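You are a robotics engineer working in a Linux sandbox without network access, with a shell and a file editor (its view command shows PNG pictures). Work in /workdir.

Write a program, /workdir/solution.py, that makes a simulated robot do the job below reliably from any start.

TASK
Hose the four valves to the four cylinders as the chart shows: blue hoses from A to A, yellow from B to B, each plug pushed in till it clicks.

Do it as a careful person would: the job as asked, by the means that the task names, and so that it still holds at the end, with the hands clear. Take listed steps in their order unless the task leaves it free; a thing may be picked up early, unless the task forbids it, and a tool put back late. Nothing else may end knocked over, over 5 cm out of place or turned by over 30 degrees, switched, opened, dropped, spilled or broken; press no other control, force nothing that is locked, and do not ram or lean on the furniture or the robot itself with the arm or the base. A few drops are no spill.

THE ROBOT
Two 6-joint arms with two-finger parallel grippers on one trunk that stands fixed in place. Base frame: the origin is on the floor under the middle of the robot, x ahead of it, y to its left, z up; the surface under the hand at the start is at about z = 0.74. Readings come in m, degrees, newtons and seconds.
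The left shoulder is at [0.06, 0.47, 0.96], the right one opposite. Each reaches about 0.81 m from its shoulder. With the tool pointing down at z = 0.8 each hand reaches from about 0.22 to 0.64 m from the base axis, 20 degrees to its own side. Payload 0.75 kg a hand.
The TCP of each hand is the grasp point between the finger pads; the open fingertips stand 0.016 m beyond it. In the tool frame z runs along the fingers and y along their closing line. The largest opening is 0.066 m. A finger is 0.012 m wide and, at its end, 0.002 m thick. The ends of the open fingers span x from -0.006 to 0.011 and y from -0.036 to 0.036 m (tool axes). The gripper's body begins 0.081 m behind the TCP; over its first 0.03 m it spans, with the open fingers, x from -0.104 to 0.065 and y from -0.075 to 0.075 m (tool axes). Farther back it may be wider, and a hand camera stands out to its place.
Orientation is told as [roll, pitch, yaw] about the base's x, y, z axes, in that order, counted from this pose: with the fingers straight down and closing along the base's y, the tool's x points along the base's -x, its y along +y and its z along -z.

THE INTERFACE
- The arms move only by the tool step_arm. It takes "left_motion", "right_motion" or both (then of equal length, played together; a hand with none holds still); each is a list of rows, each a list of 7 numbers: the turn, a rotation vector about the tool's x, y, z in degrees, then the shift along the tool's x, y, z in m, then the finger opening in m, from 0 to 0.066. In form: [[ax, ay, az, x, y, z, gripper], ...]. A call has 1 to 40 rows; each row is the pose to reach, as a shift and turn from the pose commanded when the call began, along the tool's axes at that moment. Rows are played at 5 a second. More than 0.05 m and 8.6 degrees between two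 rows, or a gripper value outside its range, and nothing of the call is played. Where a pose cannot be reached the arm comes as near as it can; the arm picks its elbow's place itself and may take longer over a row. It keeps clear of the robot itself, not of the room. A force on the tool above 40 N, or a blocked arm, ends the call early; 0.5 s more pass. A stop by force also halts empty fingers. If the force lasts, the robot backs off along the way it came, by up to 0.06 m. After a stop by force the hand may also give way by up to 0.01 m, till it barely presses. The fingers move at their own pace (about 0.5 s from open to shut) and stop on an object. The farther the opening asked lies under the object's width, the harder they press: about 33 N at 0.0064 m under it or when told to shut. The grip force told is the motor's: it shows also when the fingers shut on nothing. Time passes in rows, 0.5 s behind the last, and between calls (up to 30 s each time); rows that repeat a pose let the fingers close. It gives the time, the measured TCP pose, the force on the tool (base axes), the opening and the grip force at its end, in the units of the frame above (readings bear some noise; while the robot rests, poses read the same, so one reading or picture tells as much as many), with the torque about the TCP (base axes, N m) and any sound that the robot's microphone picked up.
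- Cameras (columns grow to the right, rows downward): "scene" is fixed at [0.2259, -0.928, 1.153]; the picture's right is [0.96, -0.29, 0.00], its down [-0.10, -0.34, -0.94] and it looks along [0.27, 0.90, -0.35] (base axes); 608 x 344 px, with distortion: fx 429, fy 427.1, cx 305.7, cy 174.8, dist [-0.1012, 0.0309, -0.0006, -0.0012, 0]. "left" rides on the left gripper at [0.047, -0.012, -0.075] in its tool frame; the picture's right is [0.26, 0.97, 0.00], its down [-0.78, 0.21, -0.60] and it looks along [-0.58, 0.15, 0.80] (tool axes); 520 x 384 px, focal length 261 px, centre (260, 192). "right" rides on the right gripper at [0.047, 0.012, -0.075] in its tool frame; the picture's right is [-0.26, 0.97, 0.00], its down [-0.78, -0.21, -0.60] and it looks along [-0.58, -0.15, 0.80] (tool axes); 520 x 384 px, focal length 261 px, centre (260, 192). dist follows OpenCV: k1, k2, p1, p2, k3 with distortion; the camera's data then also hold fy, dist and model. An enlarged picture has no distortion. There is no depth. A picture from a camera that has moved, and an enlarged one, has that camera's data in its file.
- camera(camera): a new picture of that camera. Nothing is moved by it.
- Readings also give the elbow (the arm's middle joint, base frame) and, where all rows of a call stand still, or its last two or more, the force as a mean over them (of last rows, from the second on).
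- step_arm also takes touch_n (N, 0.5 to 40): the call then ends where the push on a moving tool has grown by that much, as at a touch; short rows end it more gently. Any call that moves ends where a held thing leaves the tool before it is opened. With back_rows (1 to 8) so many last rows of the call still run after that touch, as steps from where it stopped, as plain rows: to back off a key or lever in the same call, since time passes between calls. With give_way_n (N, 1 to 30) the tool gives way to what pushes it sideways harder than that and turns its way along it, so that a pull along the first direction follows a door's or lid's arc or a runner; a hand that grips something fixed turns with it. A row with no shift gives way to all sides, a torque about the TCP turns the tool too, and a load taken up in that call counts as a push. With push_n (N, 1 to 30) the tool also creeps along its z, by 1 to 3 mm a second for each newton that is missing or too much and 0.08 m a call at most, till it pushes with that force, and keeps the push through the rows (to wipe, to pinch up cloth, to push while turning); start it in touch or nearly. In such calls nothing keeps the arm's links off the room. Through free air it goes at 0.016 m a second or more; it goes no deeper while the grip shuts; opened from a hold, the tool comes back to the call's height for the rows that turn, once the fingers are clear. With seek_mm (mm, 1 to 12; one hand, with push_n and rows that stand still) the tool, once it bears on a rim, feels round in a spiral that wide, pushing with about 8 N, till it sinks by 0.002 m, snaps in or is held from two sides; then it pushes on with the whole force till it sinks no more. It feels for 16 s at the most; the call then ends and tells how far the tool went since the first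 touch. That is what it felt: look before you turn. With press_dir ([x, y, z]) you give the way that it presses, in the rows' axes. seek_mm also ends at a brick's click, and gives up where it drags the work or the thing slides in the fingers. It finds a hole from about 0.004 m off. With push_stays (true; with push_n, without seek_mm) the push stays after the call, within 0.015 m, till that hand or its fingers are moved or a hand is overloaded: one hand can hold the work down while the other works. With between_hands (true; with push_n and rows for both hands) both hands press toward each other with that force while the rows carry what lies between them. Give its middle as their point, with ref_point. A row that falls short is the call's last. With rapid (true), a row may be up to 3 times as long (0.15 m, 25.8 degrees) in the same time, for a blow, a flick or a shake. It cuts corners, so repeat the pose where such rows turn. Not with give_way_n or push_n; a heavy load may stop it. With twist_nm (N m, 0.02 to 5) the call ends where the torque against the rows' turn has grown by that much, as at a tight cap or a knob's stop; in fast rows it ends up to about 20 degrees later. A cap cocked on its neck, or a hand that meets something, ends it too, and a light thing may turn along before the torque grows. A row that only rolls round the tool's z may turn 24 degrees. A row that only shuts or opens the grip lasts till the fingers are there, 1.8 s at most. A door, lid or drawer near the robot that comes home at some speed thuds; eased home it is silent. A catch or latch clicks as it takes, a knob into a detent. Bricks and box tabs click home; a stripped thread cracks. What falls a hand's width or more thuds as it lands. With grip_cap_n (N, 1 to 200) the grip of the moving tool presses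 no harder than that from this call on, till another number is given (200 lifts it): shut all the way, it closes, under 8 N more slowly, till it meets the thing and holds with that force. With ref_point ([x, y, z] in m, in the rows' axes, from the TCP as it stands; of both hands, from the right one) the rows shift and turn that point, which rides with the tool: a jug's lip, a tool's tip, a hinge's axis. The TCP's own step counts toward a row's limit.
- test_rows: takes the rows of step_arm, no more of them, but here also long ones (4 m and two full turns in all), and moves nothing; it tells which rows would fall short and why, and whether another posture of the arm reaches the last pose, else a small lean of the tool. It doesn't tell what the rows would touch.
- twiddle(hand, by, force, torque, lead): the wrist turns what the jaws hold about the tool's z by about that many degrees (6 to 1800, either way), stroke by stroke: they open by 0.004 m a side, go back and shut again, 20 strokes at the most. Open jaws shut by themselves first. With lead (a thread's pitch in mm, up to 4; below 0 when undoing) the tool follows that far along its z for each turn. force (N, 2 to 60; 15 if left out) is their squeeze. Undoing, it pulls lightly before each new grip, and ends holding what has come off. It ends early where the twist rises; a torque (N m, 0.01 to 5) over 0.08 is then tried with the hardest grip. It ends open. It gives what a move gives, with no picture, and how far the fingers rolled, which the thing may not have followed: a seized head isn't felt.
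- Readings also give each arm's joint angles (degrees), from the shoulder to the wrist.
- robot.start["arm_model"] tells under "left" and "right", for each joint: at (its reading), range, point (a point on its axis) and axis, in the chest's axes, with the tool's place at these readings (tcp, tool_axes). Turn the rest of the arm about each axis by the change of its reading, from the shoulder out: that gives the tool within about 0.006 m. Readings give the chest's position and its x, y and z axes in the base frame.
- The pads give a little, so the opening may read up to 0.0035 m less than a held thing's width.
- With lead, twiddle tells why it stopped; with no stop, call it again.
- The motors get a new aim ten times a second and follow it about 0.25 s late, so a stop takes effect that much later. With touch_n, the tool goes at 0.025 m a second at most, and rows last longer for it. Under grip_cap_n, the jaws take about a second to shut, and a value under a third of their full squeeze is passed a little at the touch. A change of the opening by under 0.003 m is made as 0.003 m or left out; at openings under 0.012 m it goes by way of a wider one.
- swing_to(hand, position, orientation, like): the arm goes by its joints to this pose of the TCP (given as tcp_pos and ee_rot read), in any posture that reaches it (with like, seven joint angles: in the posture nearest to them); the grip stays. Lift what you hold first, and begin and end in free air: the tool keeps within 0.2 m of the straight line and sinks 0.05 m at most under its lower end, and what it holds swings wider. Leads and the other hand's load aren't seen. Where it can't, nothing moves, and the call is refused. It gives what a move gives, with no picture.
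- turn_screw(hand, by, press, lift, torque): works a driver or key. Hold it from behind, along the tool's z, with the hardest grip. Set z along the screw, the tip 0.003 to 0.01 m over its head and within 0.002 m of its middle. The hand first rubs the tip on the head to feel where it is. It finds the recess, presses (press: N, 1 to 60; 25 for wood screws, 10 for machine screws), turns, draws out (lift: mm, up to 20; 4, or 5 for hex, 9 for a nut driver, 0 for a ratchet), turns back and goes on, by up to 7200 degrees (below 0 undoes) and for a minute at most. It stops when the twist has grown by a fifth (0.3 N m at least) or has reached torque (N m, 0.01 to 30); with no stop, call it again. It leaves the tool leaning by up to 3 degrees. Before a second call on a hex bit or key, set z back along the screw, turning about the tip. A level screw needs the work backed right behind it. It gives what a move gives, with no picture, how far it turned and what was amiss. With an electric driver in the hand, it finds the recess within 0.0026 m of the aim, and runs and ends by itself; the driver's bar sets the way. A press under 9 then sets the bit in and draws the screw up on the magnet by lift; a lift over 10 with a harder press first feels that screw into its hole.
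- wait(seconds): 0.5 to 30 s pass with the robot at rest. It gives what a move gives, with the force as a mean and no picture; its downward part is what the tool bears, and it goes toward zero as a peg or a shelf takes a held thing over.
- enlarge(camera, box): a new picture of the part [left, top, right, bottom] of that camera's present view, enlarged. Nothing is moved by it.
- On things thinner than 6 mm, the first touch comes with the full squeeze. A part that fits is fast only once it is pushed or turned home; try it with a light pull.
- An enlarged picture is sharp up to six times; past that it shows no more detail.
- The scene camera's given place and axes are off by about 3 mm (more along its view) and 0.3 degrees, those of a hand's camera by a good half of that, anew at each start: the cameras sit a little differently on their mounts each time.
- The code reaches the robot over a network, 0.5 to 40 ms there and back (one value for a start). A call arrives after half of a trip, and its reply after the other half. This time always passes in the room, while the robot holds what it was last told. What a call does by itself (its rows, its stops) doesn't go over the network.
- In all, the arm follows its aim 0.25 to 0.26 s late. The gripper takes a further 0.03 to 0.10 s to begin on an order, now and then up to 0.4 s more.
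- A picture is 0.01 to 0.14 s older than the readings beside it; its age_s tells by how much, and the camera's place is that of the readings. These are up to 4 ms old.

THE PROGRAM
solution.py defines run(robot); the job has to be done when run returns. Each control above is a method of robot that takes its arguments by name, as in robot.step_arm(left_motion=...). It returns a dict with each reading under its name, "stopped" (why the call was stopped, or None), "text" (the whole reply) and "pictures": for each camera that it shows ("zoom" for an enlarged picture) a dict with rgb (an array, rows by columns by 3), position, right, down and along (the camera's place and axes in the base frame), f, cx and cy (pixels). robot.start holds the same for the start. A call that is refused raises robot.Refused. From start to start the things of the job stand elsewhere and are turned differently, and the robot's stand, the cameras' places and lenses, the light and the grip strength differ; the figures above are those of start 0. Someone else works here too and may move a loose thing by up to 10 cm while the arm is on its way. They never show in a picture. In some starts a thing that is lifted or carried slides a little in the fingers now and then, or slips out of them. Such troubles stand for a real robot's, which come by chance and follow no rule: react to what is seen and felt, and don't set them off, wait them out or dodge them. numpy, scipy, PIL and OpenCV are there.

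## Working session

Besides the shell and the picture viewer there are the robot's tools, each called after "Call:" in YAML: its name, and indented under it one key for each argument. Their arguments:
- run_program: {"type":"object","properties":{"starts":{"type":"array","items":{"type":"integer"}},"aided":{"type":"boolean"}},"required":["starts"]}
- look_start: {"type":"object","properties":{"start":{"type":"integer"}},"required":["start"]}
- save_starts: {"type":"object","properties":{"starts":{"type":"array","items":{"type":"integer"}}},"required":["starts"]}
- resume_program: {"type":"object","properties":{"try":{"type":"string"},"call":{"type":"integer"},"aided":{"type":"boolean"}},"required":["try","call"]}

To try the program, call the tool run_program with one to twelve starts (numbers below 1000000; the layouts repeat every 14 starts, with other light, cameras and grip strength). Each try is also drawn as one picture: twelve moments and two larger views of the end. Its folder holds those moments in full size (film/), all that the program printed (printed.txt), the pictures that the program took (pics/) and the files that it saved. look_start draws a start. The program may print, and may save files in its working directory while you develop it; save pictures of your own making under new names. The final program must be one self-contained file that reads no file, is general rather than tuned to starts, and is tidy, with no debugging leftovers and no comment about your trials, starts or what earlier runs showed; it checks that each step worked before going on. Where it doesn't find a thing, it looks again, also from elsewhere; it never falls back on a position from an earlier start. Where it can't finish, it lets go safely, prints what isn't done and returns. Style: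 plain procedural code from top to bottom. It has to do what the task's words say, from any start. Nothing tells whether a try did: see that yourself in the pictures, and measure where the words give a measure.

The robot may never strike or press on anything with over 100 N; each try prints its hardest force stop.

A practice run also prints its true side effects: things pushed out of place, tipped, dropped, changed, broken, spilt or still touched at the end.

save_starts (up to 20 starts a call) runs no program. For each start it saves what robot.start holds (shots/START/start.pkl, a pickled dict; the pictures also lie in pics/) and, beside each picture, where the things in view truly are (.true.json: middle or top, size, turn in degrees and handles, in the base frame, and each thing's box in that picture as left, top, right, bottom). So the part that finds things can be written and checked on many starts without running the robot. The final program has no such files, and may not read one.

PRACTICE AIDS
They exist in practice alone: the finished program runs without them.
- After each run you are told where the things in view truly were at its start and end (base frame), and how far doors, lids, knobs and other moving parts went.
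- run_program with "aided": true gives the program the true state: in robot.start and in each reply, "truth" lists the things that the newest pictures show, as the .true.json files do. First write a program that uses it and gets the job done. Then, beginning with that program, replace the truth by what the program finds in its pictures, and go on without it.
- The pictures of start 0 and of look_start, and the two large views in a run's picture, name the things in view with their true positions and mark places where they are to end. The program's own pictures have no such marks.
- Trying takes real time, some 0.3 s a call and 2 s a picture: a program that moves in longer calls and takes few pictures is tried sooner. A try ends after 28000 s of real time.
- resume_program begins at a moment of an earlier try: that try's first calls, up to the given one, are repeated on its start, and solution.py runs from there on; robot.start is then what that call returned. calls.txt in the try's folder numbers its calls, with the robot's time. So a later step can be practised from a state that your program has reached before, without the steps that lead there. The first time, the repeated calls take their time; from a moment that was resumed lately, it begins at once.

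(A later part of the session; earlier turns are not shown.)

```bash
cd /workdir && cat src/f_job.py
```

```text
# ---------------------------------------------------------------- held plugs

SLACK = 1.7
ABOVE_LOOPS = 0.19  # a laid hose may stand this high over its ports


def plug_of(hand):
    p, R = pose(hand)
    return p + R @ job.arm[hand].plug[0], R @ job.arm[hand].plug[1]


def stem_end(hand):
    centre, axis = plug_of(hand)
    return centre + STEM_END * axis


def in_port(hand, port):
    off = stem_end(hand) - port_place(port)
    return off[2] < -3 * MM and np.linalg.norm(off[:2]) < 8 * MM


def holds(hand):
    return job.arm[hand].plug is not None and opening(hand) > MM


def close_on(hand, centre, axis):
    """Shuts the fingers on a plug, which they bring to their middle plane; False if they get anything else."""
    p, R = pose(hand)
    job.arm[hand].plug = R.T @ (centre - p) * [1, 0, 1], unit(R.T @ axis * [1, 0, 1])
    grip(hand, 0)
    dbg('closed', hand, opening(hand), describe(hand))  #DEV
    if not 0.009 < opening(hand) < 0.0127:
        let_go(hand)
    return holds(hand)


def let_go(hand):
    job.arm[hand].plug = None
    grip(hand, AJAR)


def back_off(hand):
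    p, R = pose(hand)
    follow(hand, [near(hand, p - 0.04 * R[:, 2] + 0.015 * UP, R)], 0.02)


def measure_held(hand, colour):
    """Measures how the plug sits in the fingers and notes whether it was seen there; gives the picture."""
    arm, (p, R), (centre, axis) = job.arm[hand], pose(hand), plug_of(hand)
    picture = close_up(hand, centre + 0.006 * axis, 0.03)

    def fit(shift, tilt):
        start, lean = centre + shift * MM * axis, rot(tilt * R[:, 1]) @ axis
        return fit_plug([picture], colour, start, lean, lambda c, a: np.r_[
            (c - start) @ R / MM / [4, 0.8, 4], np.degrees(a - lean) @ R / [2.5, 1, 2.5]], (p, R))

    c, a, share = fit(0, 0)
    if share < 0.8:
        c, a, share = max((fit(*start) for start in itertools.product((0, 4, -4, 9), (0, 7, -7, 18, -18))),
                          key=lambda found: found[2] - 0.002 * angle_between(found[1], axis))
        if tail_lead(picture, colour_map(picture, colour), c, a) < -0.1:
            c, a, share = max([(c, a, share)] + [fit(0, tilt) for tilt in (170, 180, 190)], key=lambda found: found[2])
    log('held', hand, picture, colour, c, a)  #DEV
    dbg('held', hand, round(share, 2), np.round((c - centre) @ R * 1000, 1), np.round(np.degrees(a - axis) @ R, 1), opening(hand))  #DEV
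    arm.seen = share > 0.45
    if arm.seen:
        arm.plug = R.T @ (c - p), R.T @ a
    return picture


def well_held(hand, port, slack=1):
    """Whether a hand holds a plug so that it can push it into this port; with slack, at least stand it there."""
    if not holds(hand) or not job.arm[hand].seen or opening(hand) < 0.009:
        return False
    centre, axis = job.arm[hand].plug
    slant = np.degrees(np.arctan2(axis[0], axis[2]))
    deeper, _, farther = (centre - held_at(slant)[0]) @ rot_y(slant) / MM
    limits = np.array([14, 6, 7, 400]) * slack
    return np.all(np.abs([slant - 52, deeper, farther, approach(hand, port, (centre, axis))[0]]) < limits)


def approach(hand, port, held):
    return best_approach(approaches(hand, port, held), job.seated | job.standing)


def raised(hand, height):
    p, R = pose(hand)
    return near(hand, np.r_[p[:2], max(p[2], height)], R)


def park(hand):
    travel({hand: [raised(hand, 0.97), parked(hand)]})


# ---------------------------------------------------------------- taking a hose off the table

LOOKOUTS = ((150, 220), (290, 215), (20, 230), (150, 340), (300, 330), (20, 340), (390, 200), (150, 450))
FINGER_EDGES = np.array([(2.5 + x * (5.5 + 0.25 * back), y * (AJAR / 2 / MM + outer * (3 + 0.43 * back)), 16 - back)
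                         for x, y, outer, back in itertools.product((-1, 1), (-1, 1), (0, 1), range(0, 60, 4))]) * MM


def grasp_pose(plug, way, slant, yaw, roll):
    axis = way * level(azimuth_of(plug.axis) + yaw)
    R = rot(roll * axis) @ slanted(axis, -UP, slant)
    return plug.centre - R @ held_at(slant, (1.5 - 0.1 * abs(roll)) * MM)[0], R


def off_plate(p, R):
    """Whether a half-open gripper near the table keeps clear of the plate and of all that stands on it."""
    points = np.r_[FINGER_EDGES, HULL[HULL[:, 2] < 0]]
    x, y, z = ((p + points @ R.T - job.plate[0]) @ job.plate[1] / MM).T
    beyond = np.maximum.reduce([np.abs(y) - PLATE_HALF_WIDTH, -x, x - PLATE_LENGTH])
    return np.all(z > np.select([beyond < -25, beyond < -6, (beyond < 8) & (points[:, 2] < -0.05)], [95, 45, 18], -99))


def overlap(p, R, plug):
    """By how many mm the half-open fingers would come down on a lying plug's neighbours."""
    offsets = (p + FINGER_EDGES @ R.T)[:, None] - plug.neighbours
    offsets[..., 2] = np.maximum(offsets[..., 2] - 2 * MM, 0)
    return max(6 - np.linalg.norm(offsets, axis=2).min(initial=1) / MM, 0)


def grasps(hand, plug, wanted):
    """The ways to take a lying plug, each with its cost."""
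    found = []
    for how in itertools.product((1, -1), (*SLANTS, STEEP), (0, -10, 10, -20, 20), (0, -8, 8, -16, 16)):
        (way, slant, yaw, roll), (p, R) = how, grasp_pose(plug, *how)
        room = min(ease(posture(hand, p + height * UP, R)) for height in (0, 0.1))
        if room > 0 and off_plate(p, R) and off_platform(hand, pressing(hand, posture(hand, p, R), p, -3), 0.005):
            cost = 0.1 * max(10 - room, 0) ** 2 + 0.01 * yaw ** 2 + 0.015 * roll ** 2 + 3 * (slant != wanted)
            # Steep fingers wedge a neighbour aside, slanted ones land on it.
            cost += 25 + 2 * overlap(p, R, plug) if slant == STEEP else 12 * overlap(p, R, plug)
            found.append((cost + 35 * (way < 0), how))
    return found


def pick(hand, colour, plug, how):
    p, R = grasp_pose(plug, *how)
    job.arm[hand].opening = AJAR
    travel({hand: [reach(hand, p + height * UP, R) for height in (0.1, 0.04)]})
    picture = close_up(hand, plug.centre, 0.04)
    score, centre, axis = spot_plug(picture, colour, plug.centre, plug.axis, 0.012, (-10, 0, 10))
    centre, axis, share = fit_plug([picture], colour, centre, axis, lying)
    log('pick', hand, picture, colour, centre, axis)  #DEV
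    dbg('pick', hand, how, round(score, 2), round(share, 2), np.round((centre - plug.centre) * 1000, 1), axis)  #DEV
    if score < 0.35 or share < 0.5 or angle_between(axis, plug.axis) > 15:
        raise Setback("the plug isn't where it was")
    plug.centre, plug.axis = centre, axis
    p, R = grasp_pose(plug, *how)
    settle(hand, p + 0.018 * UP, R, -UP)
    glide(hand, p, R)
    dbg('at plug', np.round((pose(hand)[0] - p) * 1000, 1))  #DEV
    if np.linalg.norm(pose(hand)[0] - p) > 0.006:
        grip(hand, 2 * AJAR)  # drags aside what the fingers have landed on
        raise Setback("the fingers don't get down to the plug")
    if not close_on(hand, centre, axis):
        raise Setback("the fingers didn't close on the plug alone")
    glide(hand, p + 0.06 * UP, R, 0.015)


def lay_out(hand, colour, plug, how):
    """Puts a plug that had to be taken from its stem's side down again, where it can be taken well."""
    found, shifts, choices = colour_map(plug.picture, colour), np.arange(-0.12, 0.13, 0.03), []
    for x, y, angle in itertools.product(shifts, shifts, range(-150, 151, 30)):
        moved = SimpleNamespace(centre=plug.centre + [x, y, 0], axis=level(azimuth_of(plug.axis) + angle))
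        along, across, _ = (moved.centre - job.plate[0]) @ job.plate[1] / MM
        if 40 < along < 280 and 50 < abs(across) - PLATE_HALF_WIDTH < 260:
            poses = [grasp_pose(moved, *way) for way in (how, (1, SLANTS[0], 0, 0))]
            down, again = (posture(hand, *pose) for pose in poses)
            if min(ease(down), ease(again)) > 8 and np.abs(down - joints(hand)).max() < 170 and \
                    all(off_plate(*pose) for pose in poses):
                # A plug keeps its new direction best if its hose trails behind it.
                cost = 2 * np.hypot(x, y) - [x, y] @ moved.axis[:2] + 0.0005 * abs(angle) - 0.004 * min(ease(again), 25)
                choices.append((cost + 4 * clutter(plug.picture, found, moved.centre, moved.axis, 0.04), moved))
    if choices:
        p, R = grasp_pose(min(choices, key=lambda choice: choice[0])[1], *how)
        dbg('lay out', p, azimuth_of(min(choices, key=lambda choice: choice[0])[1].axis))  #DEV
        travel({hand: [reach(hand, p + 0.03 * UP, R)]}, step=0.015)
        glide(hand, p + 0.001 * UP, R)
        let_go(hand)
        travel({hand: [raised(hand, p[2] + 0.1)]})


def times_tried(plug, how):
    return sum(np.linalg.norm(plug.centre - spot) < 0.012 and (how[1] == STEEP) == (slant == STEEP)
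               for spot, slant in job.tried)


def survey(hand, colour, x, y, slant):
    """Looks at a part of the table; gives the ways to take the plugs that lie there, each with its cost."""
    R = slanted(level(-90 * SIDE[hand]), -UP, SLANTS[0])
    q = posture(hand, aimed(hand, R, on_plate(x, y * SIDE[hand], 6), 0.32, (0, -100)), R)
    if ease(q) < 0:
        return []
    look_from(hand, q)
    picture = shoot(hand)
    log('survey', hand, picture, colour, None, None)  #DEV
    return [(cost + 150 * plug.doubt + 40 * plug.centre[0] + 35 * times_tried(plug, how), plug, how)
            for plug in plugs_on_table(picture, colour) for cost, how in grasps(hand, plug, slant)]


def fetch(colour, slants):
    """Looks for a loose hose of this colour and takes it by a plug."""
    hands = sorted(HANDS, key=lambda hand: hand != job.finder.get(colour))
    first_looks = LOOKOUTS[:3] if colour in job.finder else LOOKOUTS[:1]
    for lookouts, hand in itertools.product((first_looks, LOOKOUTS), hands):
        for x, y in lookouts:
            choices = survey(hand, colour, x, y, slants[hand])
            if choices:
                _, plug, how = min(choices, key=lambda choice: choice[0])
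                job.finder[colour] = hand
                job.tried.append((plug.centre, how[1]))
                pick(hand, colour, plug, how)
                return lay_out(hand, colour, plug, how) if how[0] < 0 else None
        park(hand)
    raise Setback(f"no loose {colour} hose is in sight and reach", weight=8)


# ---------------------------------------------------------------- taking the second plug

# Azimuths of the holding and the catching hand. A hanging hose bows to one side, and where it bows
# toward the catching hand, that hand's bracket pushes it away; each pair turns the bow another way.
# Under 65 the holder's wrist would roll right round and wind the hose on the fingers.
CATCHES = ((85, 80), (70, 35), (98, 95))


def find_hanging(hand, colour, centre, axis, radius, turns=(0,)):
    """The middle and axis of a plug that hangs within a radius of this place, or None."""
    picture = close_up(hand, centre, radius + 0.022)
    scales = (0.75, 0.87, 1, 1.15, 1.3) if radius > 0.03 else (0.93, 1, 1.07)
    tilts, spread = ((0, -12, 12), 8) if len(turns) > 1 else ((0,), 3)
    score, start, lean = spot_plug(picture, colour, centre, axis, radius, turns, scales)
    hinge = unit(np.cross(lean, start - picture.camera[0]))

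    def fit(guess):
        return fit_plug([picture], colour, start, guess, lambda c, a: np.r_[
            (c - start) / (radius / 3 + 0.002), np.degrees(a - guess) / spread])

    centre, axis, share = max((fit(rot(tilt * hinge) @ lean) for tilt in tilts),
                              key=lambda found: found[2] - 0.002 * angle_between(found[1], axis))
    log('upright', hand, picture, colour, centre, axis)  #DEV
    dbg('upright', hand, round(score, 2), round(share, 2), np.round(centre, 4), np.round(np.degrees(axis[:2])))  #DEV
    return (centre, axis) if score > 0.4 and share > 0.45 else None


def at_rest(hand, colour, site, azimuth):
    """Waits till the hanging plug is still; gives its middle and axis, which leans if the hose is kinked."""
    last, misses = None, 0
    for look in range(14):
        found = last and find_hanging(hand, colour, *last, 0.02, (-8, 0, 8))
        if found and angle_between(found[1], last[1]) < 4 and \
                np.abs((found[0] - last[0]) @ rot_z(azimuth) * [0.3, 1, 1]).max() < 0.002:
            return found
        last = found or find_hanging(hand, colour, site, -UP, 0.07, range(-45, 46, 15))
        misses += last is None
        if misses == 3:
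            break
        pause(0.5 if look < 5 else 2)
    if last is None:
        raise Setback("no hanging plug shows")
    return last


def catching(hand, held, centre, axis, azimuth):
    """The pose that takes a hanging plug; the closing fingers right a small sideways lean themselves."""
    sideways = level(azimuth + 90)
    for righted in (0.17, 0.35, 0.6):
        down = unit(axis - sideways * np.clip(axis @ sideways, -righted, righted))
        p, R = upright(held, centre + STEM_END * down, azimuth, down)
        if ease(posture(hand, p, R)) > 2:
            break
    return p, R


def catch(hand, colour, site, azimuth, slant):
    """Closes a hand on the hanging plug from the side.

    If the plug backs away, the bracket is pushing its hose; a greater slant draws the bracket back."""
    (centre, axis), held = at_rest(hand, colour, site, azimuth), held_at(slant, 2 * MM)
    dbg('hangs', np.round((centre - site) * 1000), np.round(np.degrees(axis @ rot_z(azimuth))[:2]))  #DEV
    p, R = catching(hand, held, centre, axis, azimuth)
    forward = R @ np.cross(held[1], [0, 1, 0])
    job.arm[hand].opening = AJAR
    settle(hand, p - 0.03 * forward, R, forward)
    for look in range(8):
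        found = find_hanging(hand, colour, centre, axis, 0.012)
        if not found:
            break
        off = (found[0] - R @ held[0] - pose(hand)[0]) @ rot_z(azimuth) / MM
        dbg('  off', off.round(1), round(slant))  #DEV
        if look and off[0] > 4 and slant < GREATEST_SLANT:
            slant = min(slant + 2 + 0.4 * off[0], GREATEST_SLANT)
            centre, held = centre + 2 * MM * forward, held_at(slant, 2 * MM)
            R = catching(hand, held, centre, axis, azimuth)[1]
        elif np.any(np.abs(off) > [2, 3.5, 2.5]):
            centre = found[0]
        elif close_on(hand, *found):
            return measure_held(hand, colour)
        glide(hand, centre - R @ held[0], R)
    raise Setback("the plug keeps out of the fingers")


def hanging(holder):
    """Where a hose's lower plug is to hang, from which azimuth it is taken, and the holding hand's pose."""
    site = np.array([np.clip(on_plate(100, 0, 0)[0], 0.37, 0.41), 0.05 * SIDE[holder], TABLE + 0.26])
    facing, azimuth = SIDE[holder] * np.array(CATCHES[job.offers[holder] % len(CATCHES)])
    R = slanted(level(-facing), -UP, 0)
    centre, axis = job.arm[holder].plug
    return site, azimuth, site + (0.315 + 0.04 * (R @ axis)[2]) * UP + 0.06 * R @ axis * [1, 1, 0] - R @ centre, R


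def hand_over(holder, colour, slant):
    """Lets the hose hang from one hand, above the laid hoses, and takes its lower plug with the other."""
    hand, side = OTHER[holder], SIDE[holder]
    (site, azimuth, over, R), p = hanging(holder), pose(holder)[0]
    job.offers[holder] += 1
    lifted = [raised(holder, 1.05)] if p[2] < 1 and abs(p[1] - job.plate[0][1]) < 0.17 else []
    aside = np.array([np.clip(p[0], 0.32, 0.43), side * np.clip(side * p[1], 0.02, 0.35), over[2]])
    ready, axes = upright(held_at(slant, 2 * MM), site - STEM_END * UP - 0.09 * level(azimuth), azimuth)
    job.arm[hand].opening = WIDE_OPEN
    travel({holder: lifted + [near(holder, aside, R), reach(holder, over, R)],
            hand: [parked(hand)] * (len(lifted) + 1) + [reach(hand, ready, axes)]}, step=0.025)
    pause(1.5)
    measure_held(holder, colour)
    catch(hand, colour, site, azimuth, slant)
    travel({holder: [near(holder, over + [0, 0.09 * side, -0.07], R), beside(holder, stem_end(hand) + 0.03 * UP)]})


def hang_from(holder):
    """Brings one end of a hose that both hands hold over the other, and lets go of the lower end."""
    hand, (site, azimuth, over, R) = OTHER[holder], hanging(holder)
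    below = near(hand, *upright(held_at(SLANTS[0]), site + 0.04 * UP, azimuth))
    halfway = near(holder, over + [0, 0.09 * SIDE[holder], -0.07], R)
    travel({holder: [raised(holder, 1), halfway, reach(holder, over, R)], hand: [raised(hand, 1), below]}, step=0.025)
    let_go(hand)
    back_off(hand)
    park(hand)


def beside(hand, point):
    """The easiest posture that holds the hand's plug upright a little way to its own side of a point."""
    held = job.arm[hand].plug if job.arm[hand].plug[1][0] > 0 else held_at(SLANTS[0])
    tip = point + [0, 0.15 * SIDE[hand], 0]
    poses = [upright(held, tip, -azimuth * SIDE[hand]) for azimuth in range(30, 91, 10)]
    return near(hand, *max(poses, key=lambda pose: min(ease(posture(hand, *pose)), 20) + 3 * abs(pose[1][1, 2])))


# ---------------------------------------------------------------- plugging in

HOSE_SPAN = 0.25  # two upright plugs of one hose can be held this far apart


def hover(hand, port, mate, held):
    """Brings a hand over a port from as high as its hose allows, while the other hand's plug follows.

    Gives the azimuth of its approach."""
    _, azimuth = approach(hand, port, held)
    if azimuth is None:
        raise Setback("the port is out of reach as the plug is held")
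    place, height = port_place(port), ABOVE_LOOPS
    if holds(hand) and mate in job.seated:
        height = min(height, np.sqrt(max(HOSE_SPAN ** 2 - np.sum((place - port_place(mate)) ** 2), 0.08 ** 2)))
    routes = {hand: [near(hand, *upright(held, place + h * UP, azimuth)) for h in (height, 0.06)]}
    if holds(OTHER[hand]):
        routes[OTHER[hand]] = [beside(OTHER[hand], place + h * UP) for h in (ABOVE_LOOPS, 0.16)]
    travel(routes)
    return azimuth


def find_hole(hand, port, azimuth):
    """Feeds the stem of the held plug into a port; gives the place of the port's hole."""
    def over(point, height):
        return upright(job.arm[hand].plug, point + height * MM * UP, azimuth)

    place = hole = port_place(port)
    travel({hand: [reach(hand, *over(place, 30))]})
    for offsets in ((0, 0), (0, 1.3), (0, -1.3), (0, 0), (0.7, -0.7)):
        settle(hand, *over(hole, 7), -UP)
        seen, share = fit_hole(measure_held(hand, COLOURS[port[2]]), place)
        dbg('hole', round(share, 2), np.round((seen - place) @ rot_z(azimuth) * 1000, 1))  #DEV
        LOG[-1]['port'] = seen  #DEV
        if not well_held(hand, port, SLACK):
            raise Setback("the plug has moved in the fingers")
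        hole = seen if share > 0.6 else place
        for offset in offsets:
            aim = hole + offset * MM * level(azimuth)
            settle(hand, *over(aim, 2.5), -UP)
            t0 = (stem_end(hand) - hole) @ rot_z(azimuth) * 1000  #DEV
            follow(hand, [reach(hand, *over(aim, height)) for height in (0, -2)])
            t1 = (stem_end(hand) - hole) @ rot_z(azimuth) * 1000  #DEV
            press(hand, reach(hand, *over(aim, -3)), aim, -9)
            dbg('try', offset, t0.round(1), t1.round(1), np.round((stem_end(hand) - hole) @ rot_z(azimuth) * 1000, 1), np.round(job.reply[hand + '_force'] @ rot_z(azimuth)))  #DEV
            off = stem_end(hand) - hole
            if off[2] < -3.3 * MM and np.linalg.norm(off[:2]) < 4 * MM:
                return hole
            glide(hand, *over(aim, 6))
    raise Setback("the stem doesn't find the hole")


def push_home(hand, port, hole, azimuth):
    """Pushes a plug whose stem is in a hole ever harder, till it clicks or slides in the fingers.

    True if it clicked and its sleeve is down on the collar."""
    q = reach(hand, *upright(job.arm[hand].plug, hole - 0.009 * UP, azimuth))
    start = stem_end(hand)
    for force in (14, 20, 25, 30, 34):
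        press(hand, q, hole, -force)
        dbg('push', force, np.round((stem_end(hand) - hole) @ rot_z(azimuth) * 1000, 1), np.round(job.reply[hand + '_force'] @ rot_z(azimuth)), np.round(joints(hand) - q, 1), job.sounds)  #DEV
        off = stem_end(hand) - start
        if "snap" in job.sounds or off[2] < -0.011 or np.linalg.norm(off[:2]) > 0.0025:
            break
    press(hand, q, hole, -3, 4)
    measure_held(hand, COLOURS[port[2]])
    proud = (plug_of(hand)[0] - hole)[2] - SLEEVE_HALF
    dbg('SEAT', port, job.sounds, np.round((plug_of(hand)[0] - hole) * 1000, 1), job.arm[hand].seen)  #DEV
    if not job.arm[hand].seen:
        return "snap" in job.sounds
    return proud < (1.7 * MM if "snap" in job.sounds else 0)


def take_standing(hand, port, azimuth, held):
    """Closes a hand on the plug that stands in a port; False if there is none."""
    centre = port_place(port) + (SLEEVE_HALF + (port not in job.seated) * 2.5 * MM) * UP
    p, R = upright(held, centre - STEM_END * UP, azimuth)
    job.arm[hand].opening = AJAR
    settle(hand, p - 0.03 * level(azimuth) + 0.004 * UP, R, level(azimuth))
    glide(hand, p, R)
    if close_on(hand, centre, -UP):
        measure_held(hand, COLOURS[port[2]])
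    return holds(hand)


def draw_out(hand, port):
    """Pulls the held plug out of its port, rocking it if it sits tight."""
    (p, R), place = pose(hand), port_place(port)
    for force, tilt in ((8, 0), (16, 0), (23, 0), (23, 6), (23, -6), (25, 9), (25, -9)):
        rocked = rot(tilt * unit(np.cross(UP, R[:, 2])))
        press(hand, reach(hand, place + rocked @ (p - place), rocked @ R), place, force)
        dbg('pull', force, np.round((pose(hand)[0] - p) * 1000, 1), job.reply[hand + '_force'], job.sounds)  #DEV
        if (pose(hand)[0] - p)[2] > 0.007:
            break
    glide(hand, p + max((pose(hand)[0] - p)[2], 0.02) * UP, R)
    measure_held(hand, COLOURS[port[2]])
    if not holds(hand) or in_port(hand, port):
        let_go(hand)
        raise Setback("the plug doesn't come out")
    job.seated.discard(port)
    job.standing.discard(port)
    travel({hand: [near(hand, p + 0.09 * UP, R)]})


def plug_in(hand, port, mate, slant):
    """Seats the plug that a hand holds, or the one that stands loose in the port."""
    held = job.arm[hand].plug if holds(hand) else held_at(slant, 3 * MM)
    dbg('plug_in', hand, port, *approach(hand, port, held), describe(hand))  #DEV
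    azimuth, hole = hover(hand, port, mate, held), port_place(port)
    if holds(hand):
        job.standing.add(port)
        job.sounds = ""
        hole = find_hole(hand, port, azimuth)
    for last_try in (False, False, True):
        if not holds(hand) and not take_standing(hand, port, azimuth, held_at(slant, 3 * MM)):
            job.standing.discard(port)
            raise Setback("the plug is gone")
        before = job.arm[hand].plug[0]
        if push_home(hand, port, hole, azimuth):
            job.standing.discard(port)
            job.seated.add(port)
        elif last_try or np.linalg.norm(job.arm[hand].plug[0] - before) < 2.5 * MM:
            draw_out(hand, port)
            raise Setback("the plug doesn't go home; a hose may lie under it")
        let_go(hand)
        back_off(hand)
        if port in job.seated:
            return park(hand)
        setback('regrip')  #DEV


def unplug(hand, port, mate, slant):
    held = held_at(slant, 3 * MM)
    if not take_standing(hand, port, hover(hand, port, mate, held), held):
        raise Setback("the fingers don't get hold of a seated plug")
    draw_out(hand, port)


# ---------------------------------------------------------------- the job

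def recover(ends):
    """Brings the hands into free air after a setback."""
    for hand, port, _ in ends:
        try:
            if holds(hand) and in_port(hand, port):
                let_go(hand)
            if holds(hand):
                job.standing.discard(port)
                job.seated.discard(port)
                travel({hand: [raised(hand, 0.87)]})
                get_in_step(hand)
                measure_held(hand, COLOURS[port[2]])
            elif np.abs(joints(hand) - parked(hand)).max() > 5 or not job.arm[hand].in_step:
                let_go(hand)
                back_off(hand)
                park(hand)
                get_in_step(hand)
        except Setback as trouble:
            dbg('IN RECOVER', trouble)  #DEV
            print(f"The {hand} hand didn't get clear: {trouble}.")


def set_down(ends):
    """Lowers the held hose beside the plate, lets go of it and parks the hands."""
    tethered = any(port in job.seated | job.standing for _, port, _ in ends)
    for hand in HANDS:
        try:
            if holds(hand) and holds(OTHER[hand]):
                hang_from(hand)
            if holds(hand) and tethered:
                travel({hand: [raised(hand, 0.9), beside(hand, on_plate(135, -150 * SIDE[hand], 110))]}, step=0.02)
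            elif holds(hand):
                R = slanted(level(-90 * SIDE[hand]), -UP, SLANTS[0])
                spots = [on_plate(130, y * SIDE[hand], z) for y, z in ((380, 400), (380, 270), (250, 60), (250, 20))]
                travel({hand: [raised(hand, 1.12)] + [near(hand, spot, R) for spot in spots]}, step=0.02)
        except Setback as trouble:
            print(f"The {hand} hand can't lower its plug: {trouble}.")
        job.arm[hand].plug = None
        recover([(hand, None, None)])


def next_step(ends):
    """Takes the next step toward a laid hose; its ends are (hand, port, slant) in the order of plugging."""
    colour, slants = COLOURS[ends[0][1][2]], {hand: slant for hand, _, slant in ends}
    holders = [hand for hand in HANDS if holds(hand)]
    (hand, port, slant), (other, mate, other_slant) = sorted(ends, key=lambda end: end[1] in job.seated)
    if port in job.standing and hand not in holders:
        plug_in(hand, port, mate, slant)
    elif mate in job.seated:
        if well_held(hand, port, SLACK):
            plug_in(hand, port, mate, slant)
        else:
            unplug(other, mate, port, other_slant)
    elif not holders:
        job.offers = dict.fromkeys(HANDS, 0)
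        fetch(colour, slants)
    elif len(holders) == 1 and job.offers[holders[0]] > len(CATCHES):
        set_down(ends)  # a hose that has curled up or wound round the hand straightens as it is taken anew
    elif len(holders) == 1:
        hand_over(holders[0], colour, slants[OTHER[holders[0]]])
    elif ill_held := [hand for hand, port, _ in ends if not well_held(hand, port)]:
        dbg('ILL HELD', ill_held, [describe(h) for h in ill_held])  #DEV
        hang_from(OTHER[ill_held[0]])
    else:
        plug_in(hand, port, mate, slant)


def connect(ends):
    """Lays one hose, going on from each setback as long as that makes sense."""
    patience, job.offers = 20, dict.fromkeys(HANDS, 0)
    while patience > 0 and not all(port in job.seated for _, port, _ in ends):
        try:
            patience -= 0.5
            next_step(ends)
        except Setback as trouble:
            setback(trouble)  #DEV
            print(f"Setback: {trouble}.")
            patience -= trouble.weight
            recover(ends)
    return patience > 0
```

```bash
cd /workdir && cat src/a_arm.py
```

```text
"""Hoses four valves to four cylinders with two arms, as the chart behind them shows.

Both arms are first calibrated against the plate, so that they work in one true frame. The names on
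the chart are then matched with the labels on the plate. For each hose, one hand takes a plug off the
table and lets the other plug hang, the second hand takes that one, and each hand pushes its plug
home till it clicks. Lengths are in metres and angles in degrees.
"""
import functools
import itertools
from types import SimpleNamespace

import cv2
import numpy as np
from scipy.optimize import least_squares
from scipy.spatial.transform import Rotation

MM = 0.001
TABLE = 0.74
UP = np.array([0.0, 0.0, 1.0])
HANDS = ("left", "right")
OTHER = {"left": "right", "right": "left"}
SIDE = {"left": 1, "right": -1}

job = SimpleNamespace()


class Setback(Exception):
    """A step didn't work; the job goes on from the state that things are in."""

    def __init__(self, text, weight=1):
        super().__init__(text)
        self.weight = weight


# ---------------------------------------------------------------- geometry

def unit(v):
    v = np.asarray(v, float)
    return v / np.linalg.norm(v, axis=-1, keepdims=True)


def rot_y(angle):
    c, s = np.cos(np.radians(angle)), np.sin(np.radians(angle))
    return np.array([[c, 0, s], [0, 1, 0], [-s, 0, c]])


def rot_z(angle):
    c, s = np.cos(np.radians(angle)), np.sin(np.radians(angle))
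    return np.array([[c, -s, 0], [s, c, 0], [0, 0, 1]])


def rot(vector):
    return cv2.Rodrigues(np.radians(np.asarray(vector, float)))[0]


def turn(A, B):
    """The rotation vector that takes axes A to axes B, in A's axes."""
    return Rotation.from_matrix(A.T @ B).as_rotvec(degrees=True)


def angle_between(a, b):
    return np.degrees(np.arccos(np.clip(unit(a) @ unit(b), -1, 1)))


def level(azimuth):
    return rot_z(azimuth)[:, 0]


def azimuth_of(v):
    return np.degrees(np.arctan2(v[1], v[0]))


def wrap(angle):
    return (angle + 180) % 360 - 180


def slanted(axis, toward, slant):
    """Tool axes whose z leans from `axis` toward `toward`, with the camera on the side of `axis`."""
    toward = unit(toward - axis * (axis @ toward))
    c, s = np.cos(np.radians(slant)), np.sin(np.radians(slant))
    x, z = s * axis - c * toward, c * axis + s * toward
    return np.c_[x, np.cross(z, x), z]


# ---------------------------------------------------------------- the arms

UPPER_ARM, FOREARM, HAND_LENGTH = np.array([0.0595, 0, 0.3]), 0.3, 0.1998
JOINT_LOW = np.array([-170, -100, 25, -170, 12, -170])
JOINT_HIGH = np.array([170, 68, 172, 170, 122, 170])
JOINT_PLAY = np.array([0.22, 0.1, 0.5, 0.17, 0.17, 0.23])
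JOINT_SAG = np.array([0, 2.4, 1.4, 3.8, 2.1, 0])  # degrees for a metre of lever
JOINT_STIFFNESS = np.array([43, 220, 227, 62, 56, 10.4])  # N m for a radian
TOOL_DOWN = np.diag([-1.0, 1.0, -1.0])
WIDE_OPEN = 0.066


def shoulder(hand):
    return np.array([0.06, 0.47 * SIDE[hand], 0.96])


def heading(hand, point):
    return azimuth_of(point - shoulder(hand))


def read_pose(hand, q):
    """The tool pose that the robot reports at joint readings q."""
    s = -SIDE[hand]
    R = rot_z(s * q[0]) @ rot_y(q[1])
    p = shoulder(hand) + R @ UPPER_ARM
    R = R @ rot_y(q[2])
    p = p + R[:, 2] * FOREARM
    R = R @ rot_z(s * q[3]) @ rot_y(q[4]) @ rot_z(s * q[5])
    return p + R[:, 2] * HAND_LENGTH, R


def read_joints(hand, p, R):
    """Both wrist postures that give this reported pose; none if it is out of reach."""
    s, upper = -SIDE[hand], np.linalg.norm(UPPER_ARM)
    w = p - R[:, 2] * HAND_LENGTH - shoulder(hand)
    cosine = (w @ w - upper ** 2 - FOREARM ** 2) / (2 * upper * FOREARM)
    if abs(cosine) > 1:
        return []
    bend, crank = np.arccos(cosine), np.arctan2(UPPER_ARM[0], UPPER_ARM[2])
    lift = np.arctan2(np.hypot(w[0], w[1]), w[2]) - np.arctan2(FOREARM * np.sin(bend), upper + FOREARM * cosine)
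    yaw, pitch, elbow = azimuth_of(w), np.degrees(lift - crank), np.degrees(bend + crank)
    M = (rot_z(yaw) @ rot_y(pitch + elbow)).T @ R
    swivel, wrist, roll = azimuth_of(M[:, 2]), angle_between(M[:, 2], UP), azimuth_of([-M[2, 0], M[2, 1]])
    return [np.array([s * yaw, pitch, elbow, s * wrap(swivel + flip), sign * wrist, s * wrap(roll + flip)])
            for flip, sign in ((0, 1), (180, -1))]


def nearest(postures, q):
    return min(postures, key=lambda c: np.abs(c - q).sum())


def true_pose(hand, q, errors=None):
    """The tool's true pose; errors are six joint offsets and the shift and turn of the shoulder."""
    e = job.arm[hand].errors if errors is None else errors
    p, R = read_pose(hand, q + e[:6])
    B = rot(e[9:12])
    return shoulder(hand) + e[6:9] * MM + B @ (p - shoulder(hand)), B @ R


def posture(hand, p, R):
    """The joint readings, with the wrist bent the usual way, that put the tool truly at this pose; or None."""
    e = job.arm[hand].errors
    B = rot(e[9:12])
    found = read_joints(hand, shoulder(hand) + B.T @ (p - shoulder(hand) - e[6:9] * MM), B.T @ R)
    return found[0] - e[:6] if found else None


def reach(hand, p, R):
    q = posture(hand, p, R)
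    if ease(q) < -6:
        raise Setback("a pose is out of reach")
    return q


def near(hand, p, R):
    """An easy posture at or near a pose in free air."""
    outward = level(heading(hand, p))
    shifts = sorted(np.arange(-0.12, 0.1, 0.015), key=abs)
    return reach(hand, max((p + s * outward for s in shifts), key=lambda p: min(ease(posture(hand, p, R)), 4)), R)


def ease(q):
    """By how many degrees a posture keeps off the joints' ends, the full stretch and the wrist's dead point."""
    return -np.inf if q is None else min((q - JOINT_LOW).min(), (JOINT_HIGH - q).min())


def reported(hand):
    R = Rotation.from_euler("xyz", job.reply[hand + "_ee_rot"], degrees=True).as_matrix() @ TOOL_DOWN
    return np.array(job.reply[hand + "_tcp_pos"]), R


def joints(hand):
    q = np.delete(job.reply[hand + "_joint angles"], 2)
    return nearest(read_joints(hand, *reported(hand)) or [q], q)


def pose(hand):
    return true_pose(hand, joints(hand))


def opening(hand):
    return job.reply[hand + "_opening"]


def jacobian(hand, q):
    """The tool's shift and turn for a radian of each joint."""
    p, R = read_pose(hand, q)
    moved = [read_pose(hand, q + np.degrees(d)) for d in 1e-5 * np.eye(6)]
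    return np.array([np.r_[a - p, (A @ R.T)[[2, 0, 1], [1, 2, 0]]] for a, A in moved]).T / 1e-5


def lead(hand, q, way=0):
    """How far the command has to lead the joints against gravity, and against friction when they turn that way."""
    lever = jacobian(hand, q)[2]
    return JOINT_SAG * lever + way * (JOINT_PLAY + [0, 1.17 * abs(lever[1]), 0, 0, 0, 0])


# ---------------------------------------------------------------- motion

def order(control, **arguments):
    try:
        job.reply = getattr(job.robot, control)(**arguments)
    except job.robot.Refused as refusal:
        raise Setback(f"{control} was refused: {refusal}")
    job.sounds += job.reply.get("heard") or ""
    extra()  #DEV


def play(paths):
    """Plays lists of commanded joint angles, one list for each moving hand."""
    length = max(len(path) for path in paths.values())
    for first in range(0, length, 40):
        motions, ends = {}, {}
        for hand, path in paths.items():
            arm, path = job.arm[hand], (list(path) + [path[-1]] * length)[first:min(first + 40, length)]
            p0, R0 = read_pose(hand, arm.command)
            motions[hand + "_motion"] = [np.r_[turn(R0, R), R0.T @ (p - p0), arm.opening].tolist()
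                                         for p, R in (read_pose(hand, q) for q in path)]
            ends[hand] = path[-1]
        check_gap(paths, first)  #DEV
        order("step_arm", **motions)
        for hand in paths:
            job.arm[hand].command = ends[hand]
        note('play', ends)  #DEV
        if job.reply["stopped"] or "commanded pose" in job.reply["text"] or "short" in job.reply["text"]:
            for hand in paths:
                job.arm[hand].command, job.arm[hand].in_step = joints(hand) + lead(hand, joints(hand)), False
            raise Setback((job.reply["stopped"] or "the arm fell short").split(";")[0])
    for hand in paths:  #DEV
        if np.abs(job.arm[hand].command - joints(hand)).max() > 15: dbg('BRANCH', hand, job.arm[hand].command, joints(hand))  #DEV


def swing(hand, q):
    """Goes to a posture by a move that also makes the commanded pose known."""
    command = q + lead(hand, q)
    p, R = read_pose(hand, command)
    angles = Rotation.from_matrix(R @ TOOL_DOWN).as_euler("xyz", degrees=True)
    order("swing_to", hand=hand, position=p.tolist(), orientation=angles.tolist(),
          like=np.insert(command, 2, 0).tolist())
    job.arm[hand].in_step = not job.reply["stopped"]
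    job.arm[hand].command = command if job.arm[hand].in_step else joints(hand)


def get_in_step(hand):
    """After a stop the commanded pose is known only roughly; in free air this makes it known again."""
    if not job.arm[hand].in_step:
        swing(hand, joints(hand))


def row_size(hand, start, end, step):
    (a, A), (b, B) = read_pose(hand, start), read_pose(hand, end)
    return max(np.linalg.norm(b - a) / step, np.linalg.norm(turn(A, B)) / 8, np.abs(end - start).max() / 12)


def rows_needed(hand, start, end, step):
    path = np.linspace(start, end, 5)
    return int(4.2 * max(row_size(hand, a, b, step) for a, b in zip(path, path[1:]))) + 1


def straight(hand, start, end, count):
    """Postures between two that keep the TCP on a straight line while the wrist's joints turn evenly."""
    path = np.linspace(start, end, count + 1)[1:]
    for q, goal in zip(path, np.linspace(read_pose(hand, start)[0], read_pose(hand, end)[0], count + 1)[1:]):
        for _ in range(3):
            J = jacobian(hand, q)[:3, :3]
            q[:3] += np.degrees(np.linalg.solve(J.T @ J + 0.003 * np.eye(3), J.T @ (goal - read_pose(hand, q)[0])))
            q[:3] = np.clip(q[:3], np.minimum(JOINT_LOW, end)[:3], np.maximum(JOINT_HIGH, end)[:3])
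    return path


def travel(routes, step=0.035):
    """Moves one or both arms through lists of postures, leg by leg in step with each other."""
    paths = {hand: [job.arm[hand].command] for hand in routes}
    for leg in range(max(len(route) for route in routes.values())):
        ends = {hand: route[min(leg, len(route) - 1)] for hand, route in routes.items()}
        ends = {hand: q + lead(hand, q) for hand, q in ends.items()}
        count = max(rows_needed(hand, paths[hand][-1], ends[hand], step) for hand in routes)
        while True:
            legs = {hand: [path[-1], *straight(hand, path[-1], ends[hand], count)] for hand, path in paths.items()}
            if all(row_size(hand, a, b, 1.3 * step) < 1 for hand in legs for a, b in zip(legs[hand], legs[hand][1:])):
                break
            count += count // 4 + 1
        for hand, path in paths.items():
            path.extend(legs[hand][1:])
            job.arm[hand].bias = np.zeros(6)
    play({hand: path[1:] + path[-1:] for hand, path in paths.items()})


def follow(hand, route, step=0.008):
    """Moves an arm closely through postures, making up for each joint's friction."""
    arm, last = job.arm[hand], joints(hand)
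    path = [arm.command]
    for goal in route:
        arm.way = np.where(np.abs(goal - last) > 0.02, np.sign(goal - last), arm.way)
        for q in np.linspace(last, goal, rows_needed(hand, last, goal, step) + 1)[1:]:
            end = q + lead(hand, q, arm.way) + arm.bias
            path.extend(np.linspace(path[-1], end, rows_needed(hand, path[-1], end, 0.03) + 1)[1:])
        last = goal
    play({hand: path[1:] + path[-1:]})


def settle(hand, p, R, along):
    """Comes to a true pose with each joint turning the way it will go on along that direction."""
    goal = reach(hand, p, R)
    run_up = goal - 0.4 * np.where(reach(hand, p - 0.005 * along, R) <= goal, 1, -1)
    follow(hand, [run_up, (run_up + goal) / 2, goal], 0.012)
    note('settle', hand, (pose(hand)[0] - p) * 1000, joints(hand) - goal)  #DEV
    job.arm[hand].bias += 0.4 * np.clip(goal - joints(hand), -1, 1)


def pressing(hand, q, point, force):
    """The command that leads the joints past a posture so far that an upward force, and no twist, bears on a point."""
    J = jacobian(hand, q)
    torques = J.T @ np.r_[force * UP, np.cross(point - true_pose(hand, q)[0], force * UP)]
    way = np.linalg.solve(J.T @ J + 1e-4 * np.eye(6), J[2]) * np.sign(force)
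    return q + lead(hand, q, np.clip(way / 0.7, -1, 1)) + np.degrees(torques / JOINT_STIFFNESS)


def press(hand, q, point, force, rows=3):
    arm = job.arm[hand]
    end = pressing(hand, q, point, force) + arm.bias
    rows = max(rows, rows_needed(hand, arm.command, end, 0.015))
    play({hand: np.linspace(arm.command, end, rows + 1)[1:]})


def glide(hand, p, R, step=0.008):
    """Goes in a straight line to a true pose."""
    start, axes = pose(hand)
    count = int(np.linalg.norm(p - start) / step) + 1
    follow(hand, [reach(hand, start + k * (p - start), axes @ rot(k * turn(axes, R)))
                  for k in np.arange(1, count + 1) / count], 1.5 * step)


def grip(hand, width):
    job.arm[hand].opening = width
    play({hand: [job.arm[hand].command] * 3})


def pause(seconds):
    order("wait", seconds=seconds)


def begin(robot):
    job.robot, job.reply, job.arm = robot, robot.start, {}
    job.sounds, job.finder, job.tried = "", {}, []
    job.seated, job.standing = set(), set()
    for hand in HANDS:
        p, R = reported(hand)
        picture = robot.start["pictures"][hand]
        mount = R.T @ (picture["position"] - p), R.T @ view_of(picture)[1]
        job.arm[hand] = SimpleNamespace(command=joints(hand), opening=WIDE_OPEN, way=np.zeros(6), bias=np.zeros(6),
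                                        in_step=False, errors=np.zeros(18), mount=mount, lens=lens_of(picture),
                                        plug=None, seen=False)


# ---------------------------------------------------------------- pictures

def camera_pose(hand, q, errors=None):
    """A hand camera's true place and axes; the last six errors are the shift and turn of its mount."""
    e = job.arm[hand].errors if errors is None else errors
    p, R = true_pose(hand, q, e)
    place, axes = job.arm[hand].mount
    return p + R @ (place + e[12:15] * MM), R @ rot(e[15:18]) @ axes


def lens_of(shot):
    centre, size = np.array([shot["cx"], shot["cy"]]), np.array(shot["rgb"].shape[1::-1])
    return SimpleNamespace(f=shot["f"], centre=centre, size=size)


def view_of(shot):
    return np.array(shot["position"]), np.c_[shot["right"], shot["down"], shot["along"]]


def developed(hand, shot):
    """A hand camera's picture with the true pose from which it was taken."""
    place, axes = job.arm[hand].mount
    R = view_of(shot)[1] @ axes.T
    q = nearest(read_joints(hand, shot["position"] - R @ place, R) or [joints(hand)], joints(hand))
    return SimpleNamespace(rgb=shot["rgb"], q=q, camera=camera_pose(hand, q), **vars(lens_of(shot)), n=getattr(job.robot, 'n', 0))  #DEV
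    return SimpleNamespace(rgb=shot["rgb"], q=q, camera=camera_pose(hand, q), **vars(lens_of(shot)))


def shoot(hand):
    return developed(hand, job.robot.camera(camera=hand)["pictures"][hand])


def enlarged(camera, lens, place, axes, point, radius):
    """An enlarged shot round a point, or as near to it as the camera sees."""
    x = (point - place) @ axes
    scale = lens.f / max(x[2], MM)
    half = lens.size / 2 * np.clip(2 * radius * scale / lens.size[1], 1 / 6, 1)
    middle = np.clip(x[:2] * scale + lens.centre, half, lens.size - half)
    box = np.rint(np.r_[middle - half, middle + half]).astype(int).tolist()
    return job.robot.enlarge(camera=camera, box=box)["pictures"]["zoom"]


def close_up(hand, point, radius):
    return developed(hand, enlarged(hand, job.arm[hand].lens, *camera_pose(hand, joints(hand)), point, radius))


def scene_close_up(point, radius):
    whole = job.robot.start["pictures"]["scene"]
    shot = enlarged("scene", lens_of(whole), *view_of(whole), point, radius)
    return SimpleNamespace(rgb=shot["rgb"], camera=view_of(shot), **vars(lens_of(shot)))


def project(picture, points, camera=None):
    place, axes = camera or picture.camera
    x = (points - place) @ axes
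    return x[..., :2] / np.maximum(x[..., 2:], 1e-6) * picture.f + picture.centre


def rays(picture, pixels, camera=None):
    return np.c_[(pixels - picture.centre) / picture.f, np.ones(len(pixels))] @ (camera or picture.camera)[1].T


def inside(picture, pixels, margin=0):
    return np.all((pixels > margin) & (pixels < np.array(picture.rgb.shape[1::-1]) - margin), axis=-1)


def smooth(image, sigma):
    return cv2.GaussianBlur(image.astype(np.float32), (0, 0), sigma)


def sample(image, pixels):
    u = np.clip(pixels - 0.5, -9, 9999).astype(np.float32)
    return cv2.remap(image, u[..., 0], u[..., 1], cv2.INTER_LINEAR, borderMode=cv2.BORDER_REPLICATE)


def aimed(hand, R, target, distance, pixel=(0, -60)):
    """Where the tool must be for its camera to see the target at a pixel, counted from the middle."""
    place, axes = job.arm[hand].mount
    return target - R @ (place + distance * axes @ unit([*pixel, job.arm[hand].lens.f]))


def peak_offset(before, at, after):
    return np.clip(0.5 * (before - after) / np.minimum(before - 2 * at + after, -1e-6), -1, 1)
```

```bash
cd /workdir && cat src/e_steps.py src/h_run.py tail.py; cat tail_rest.py; cat res.sh
```

```text
# ---------------------------------------------------------------- getting ready

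# Outer points of the gripper in the tool frame: fingertips, bar, camera and the bracket opposite it.
HULL = np.array([(x, s * y, z) for s in (-1, 1) for x, y, z in (
    (2, 36, 16), (30, 75, -81), (-30, 75, -81), (66, 25, -72), (-104, 21, -98), (-104, 21, -140))]) * MM


def off_platform(hand, command, margin=0.0):
    """Whether a command keeps the gripper clear of the platform that the robot's arms stand on."""
    hull = np.vstack([p + HULL @ R.T for p, R in (read_pose(hand, command), true_pose(hand, command))])
    return np.all((hull[:, 0] > 0.184 + margin) | (hull[:, 2] > 0.855))


def parked(hand):
    p = np.array([0.33, 0.28 * SIDE[hand], 1.04])
    return posture(hand, p, slanted(-UP, level(heading(hand, p)), 15))


def look_from(hand, q):
    job.arm[hand].opening = WIDE_OPEN
    travel({hand: [q]})


def viewpoints(hand, target, count, higher=0.0):
    """Postures, as unlike each other as can be, from which the hand's camera sees the target."""
    found = []
    for yaw, slant, roll, distance in itertools.product((0, -30, 30), (15, 0, 30, -15), (0, -40, 40, -80, 80),
                                                        (0.33, 0.28)):
        R = slanted(-UP, level(heading(hand, target) + yaw), slant) @ rot_z(roll)
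        p = aimed(hand, R, target, distance + higher)
        q, hull = posture(hand, p, R), p + HULL @ R.T
        if ease(q) > 5 and hull[:, 2].min() > TABLE + 0.13 + higher and hull[:, 0].max() < target[0] + 0.12:
            found.append(q)
    chosen = found[:1]
    while len(chosen) < min(count, len(found)):
        chosen.append(max(found, key=lambda q: min(np.linalg.norm((q - c) * [2, 2, 2, 2, 2, 0.7]) for c in chosen)))
    return chosen


def find_plate():
    """Finds the plate and calibrates both arms on it."""
    job.plate, job.views = None, []
    for hand in HANDS:
        swing(hand, parked(hand))
    for hand in HANDS:
        for x, y in ((0.43, 0), (0.4, 0.12), (0.4, -0.12), (0.52, 0), (0.33, 0)):
            target = on_plate(*PLATE_MIDDLE / MM) if job.plate else np.array([x, y, TABLE + 0.04])
            views = viewpoints(hand, target, 1)
            if views:
                look_from(hand, views[0])
                if note_plate(hand, shoot(hand), rough=True):
                    calibrate()
                    break
        else:
            raise Setback("the plate isn't in sight")
        left_over = viewpoints(hand, on_plate(*PLATE_MIDDLE / MM), 7)[1:]
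        while left_over:
            left_over.sort(key=lambda q: np.abs(q - joints(hand)).max())
            look_from(hand, left_over.pop(0))
            picture = shoot(hand)
            if note_plate(hand, picture) or note_plate(hand, picture, rough=True):
                calibrate()
        travel({hand: [parked(hand)]})
    if any(sum(view[0] == hand for view in job.views) < 4 for hand in HANDS):
        raise Setback("the plate shows in too few views")


# ---------------------------------------------------------------- planning

SLANTS = (48, 56)  # between the fingers and a plug that is to be pushed in
GREATEST_SLANT = 62
STEEP = 90  # takes a plug out of a crowd
FINGERTIP = np.array([7, 0, 16]) * MM
AJAR = 0.024
COLOURS = {"A": "blue", "B": "yellow"}
PORTS = [(kind, k, letter) for kind in ("valve", "cylinder") for k in range(4) for letter in "AB"]


def port_place(port):
    kind, k, letter = port
    if kind == "valve":
        return on_plate(VALVE_X[letter], VALVE_Y[k], VALVE_TOP)
    return on_plate(CYLINDER_X[letter], CYLINDER_Y[k], CYLINDER_TOP)


def held_at(slant, deeper=0.0):
    """A plug's middle and axis in the tool frame when it is held at this slant."""
    across, _, axis = rot_y(slant).T
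    return FINGERTIP - 4 * MM * axis + (deeper + 6 * MM - 9 * MM * across[0]) * across, axis


def upright(held, tip, azimuth, down=-UP):
    """The tool pose that holds a plug with its stem pointing down and ending at `tip`."""
    centre, axis = held
    R = slanted(down, level(azimuth), 90) @ slanted(axis, UP, 90).T
    return tip - R @ (centre + STEM_END * axis), R


def gripper_balls(hand):
    """Middles, in the tool frame, and radii of balls that cover the camera, the bar and the half-open fingers."""
    balls = [(52, -14 * SIDE[hand], -86, 21)] + [(0, y, -105, 32) for y in (-50, 0, 50)]
    balls += [(2.5, s * (AJAR / 2 / MM + 1.5 + 0.22 * back), 16 - back, 5.5 + 0.22 * back)
              for s in (-1, 1) for back in (15, 30, 45, 60)]
    return np.array(balls)[:, :3] * MM, np.array(balls)[:, 3] * MM


def approaches(hand, port, held):
    """Azimuths from which a hand can plug a port, the cost of each, and what a plug in each other port adds."""
    place, others = port_place(port), np.array([port_place(other) for other in PORTS])
    (middles, radii), elsewhere, found = gripper_balls(hand), np.array([other != port for other in PORTS]), []
    for azimuth in np.arange(-100, 1, 5) * SIDE[hand]:
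        p, R = upright(held, place - 0.011 * UP, azimuth)
        room = min(ease(posture(hand, p + height * UP, R)) for height in (0, 0.06))
        if room < 0 or not off_platform(hand, pressing(hand, posture(hand, p, R), place, -30)):
            continue
        offsets = (p + middles @ R.T)[:, None] - others

        def crowding(height, radius):
            gaps = np.hypot(np.linalg.norm(offsets[..., :2], axis=2), np.maximum(offsets[..., 2] - height, 0))
            return np.maximum(6 - ((gaps - radii[:, None]).min(0) - radius) / MM, 0) ** 2

        sight = np.linspace(place, p + R @ job.arm[hand].mount[0], 12)[3:, None, :2] - others[:, :2]
        hiding = np.maximum(14 - np.linalg.norm(sight, axis=2).min(0) / MM, 0) ** 2
        added = (crowding(0.024, SLEEVE_RADIUS) + 0.05 * crowding(0.06, 0.004) + hiding) * elsewhere
        strain = 0.3 * max(12 - room, 0) ** 2 + 0.001 * (azimuth - heading(hand, place)) ** 2
        found.append((azimuth, strain + crowding(-0.008, 0.008).clip(0, 400) @ elsewhere, added))
    return [np.array(column) for column in zip(*found)]


def best_approach(options, taken):
    """The cost and azimuth of the best approach while these ports have plugs in them."""
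    if not options:
        return 1e6, None
    azimuths, costs, added = options
    costs = costs + added @ [port in taken for port in PORTS]
    return costs.min(), azimuths[costs.argmin()]


def plan(links):
    """Orders the hoses so that the hands meet no earlier plug; gives (hand, port, slant) twice for each.

    The B hoses come last, as they sag onto the A ports between their ends."""
    options = {(hand, port, slant): [approaches(hand, port, held_at(slant + error)) for error in (-4, 0, 2)]
               for hand in HANDS for link in links for port in link for slant in SLANTS}

    def end(hand, port, taken):
        cost, slant = min((np.mean([best_approach(way, taken)[0] for way in options[hand, port, slant]])
                           + 4 * (slant - SLANTS[0]), slant) for slant in SLANTS)
        return cost, (hand, port, slant)

    @functools.cache
    def rest(left):
        if not left:
            return 0, []
        taken, choices = set(job.seated).union(*(link for link in links if link not in left)), []
        for link in [link for link in left if link[0][2] == "A"] or left:
            later_cost, later = rest(tuple(other for other in left if other != link))
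            for hand, ports in itertools.product(HANDS, (link, link[::-1])):
                first, second = end(hand, ports[0], taken), end(OTHER[hand], ports[1], taken | {ports[0]})
                choices.append((first[0] + second[0] + later_cost, [(first[1], second[1])] + later))
        return min(choices, key=lambda choice: choice[0])

    dbg('plan cost', round(rest(tuple(links))[0]))  #DEV
    return rest(tuple(links))[1]


# ---------------------------------------------------------------- from start to end

def insist(step):
    """Runs a step with empty hands, and again after a setback."""
    for _ in range(2):
        try:
            return step()
        except Setback as trouble:
            setback(trouble)  #DEV
            print(f"Setback: {trouble}.")
            recover([(hand, None, None) for hand in HANDS])
    return step()


def check_ports():
    """Looks over the laid hoses; a port in which no plug shows, but the open hole, is seated no longer."""
    middle, unseen, empty = on_plate(*PLATE_MIDDLE / MM), set(job.seated), set()
    ring = np.array([level(a) + UP for a in range(0, 360, 30)]) * 4 * MM
    for hand in HANDS:
        for q in viewpoints(hand, middle, 3, higher=0.14):
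            if unseen:
                look_from(hand, q)
                picture = close_up(hand, middle, 0.2)
                found = {letter: colour_map(picture, colour) for letter, colour in COLOURS.items()}
                dbg('check', hand, [round(float(sample(found[port[2]], project(picture, port_place(port) + ring[None])).mean()), 2) for port in PORTS])  #DEV
                log('check', hand, picture, None, None, None)  #DEV
                for port in list(unseen):
                    place = port_place(port)
                    if sample(found[port[2]], project(picture, place + ring[None])).mean() > 0.4:
                        unseen.remove(port)
                    elif fit_hole(close_up(hand, place, 0.02), place)[1] > 0.7:
                        empty.add(port)
                        dbg('EMPTY', port)  #DEV
        travel({hand: [parked(hand)]})
    job.seated -= unseen & empty


def still_open(links):
    return [link for link in links if not job.seated.issuperset(link)]


def lay_hoses(links):
    for _ in range(3):
        for ends in plan(still_open(links)):
            save('state_%d.pkl' % job.robot.n); dbg('HOSE', ends)  #DEV
            if not connect(ends):
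                set_down(ends)
                raise Setback("a hose can't be plugged in")
        insist(check_ports)
        if not still_open(links):
            return
    raise Setback("a plug doesn't stay in its port")


def run(robot):
    begin(robot)
    links = []
    try:
        insist(find_plate)
        links = insist(read_chart)
        lay_hoses(links)
        print("Done: all eight hoses are plugged in as the chart shows.")
    except Setback as trouble:
        recover([(hand, None, None) for hand in HANDS])
        print(f"Stopped: {trouble}.")
        missing = [f"{COLOURS[letter]} hose from valve {valve + 1} to cylinder {cylinder + 1} (counted from the left)"
                   for (_, valve, letter), (_, cylinder, _) in still_open(links)]
        print("Not done:", "; ".join(missing) if links else "all hoses")
_run=run
def run(robot):
    job.scene={k:v for k,v in robot.start['pictures']['scene'].items() if k!='rgb'}
    try: _run(Spy(robot))
    finally:
        peek(on_plate(140,0,90),0.14); dump(); print('seated',len(job.seated),SETBACKS[:10],len(SETBACKS))
def run(robot):
    restore(robot)
    links=[(("valve",v,l),("cylinder",c,l)) for v,c in enumerate((1,0,3,2)) for l in 'AB']
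    try: lay_hoses(links)
    finally:
        peek(on_plate(140,0,90),0.14); dump(); print('seated',len(job.seated),SETBACKS[:10],len(SETBACKS))
#!/bin/bash
# usage: res.sh tail.py RUN CALL  -> solution.py with the state of runs/RUN/state_CALL.pkl embedded
./mk.sh $1
echo "STATE_N=$3" >> solution.py
echo "STATE='$(base64 -w0 runs/$2/state_$3.pkl)'" >> solution.py
```

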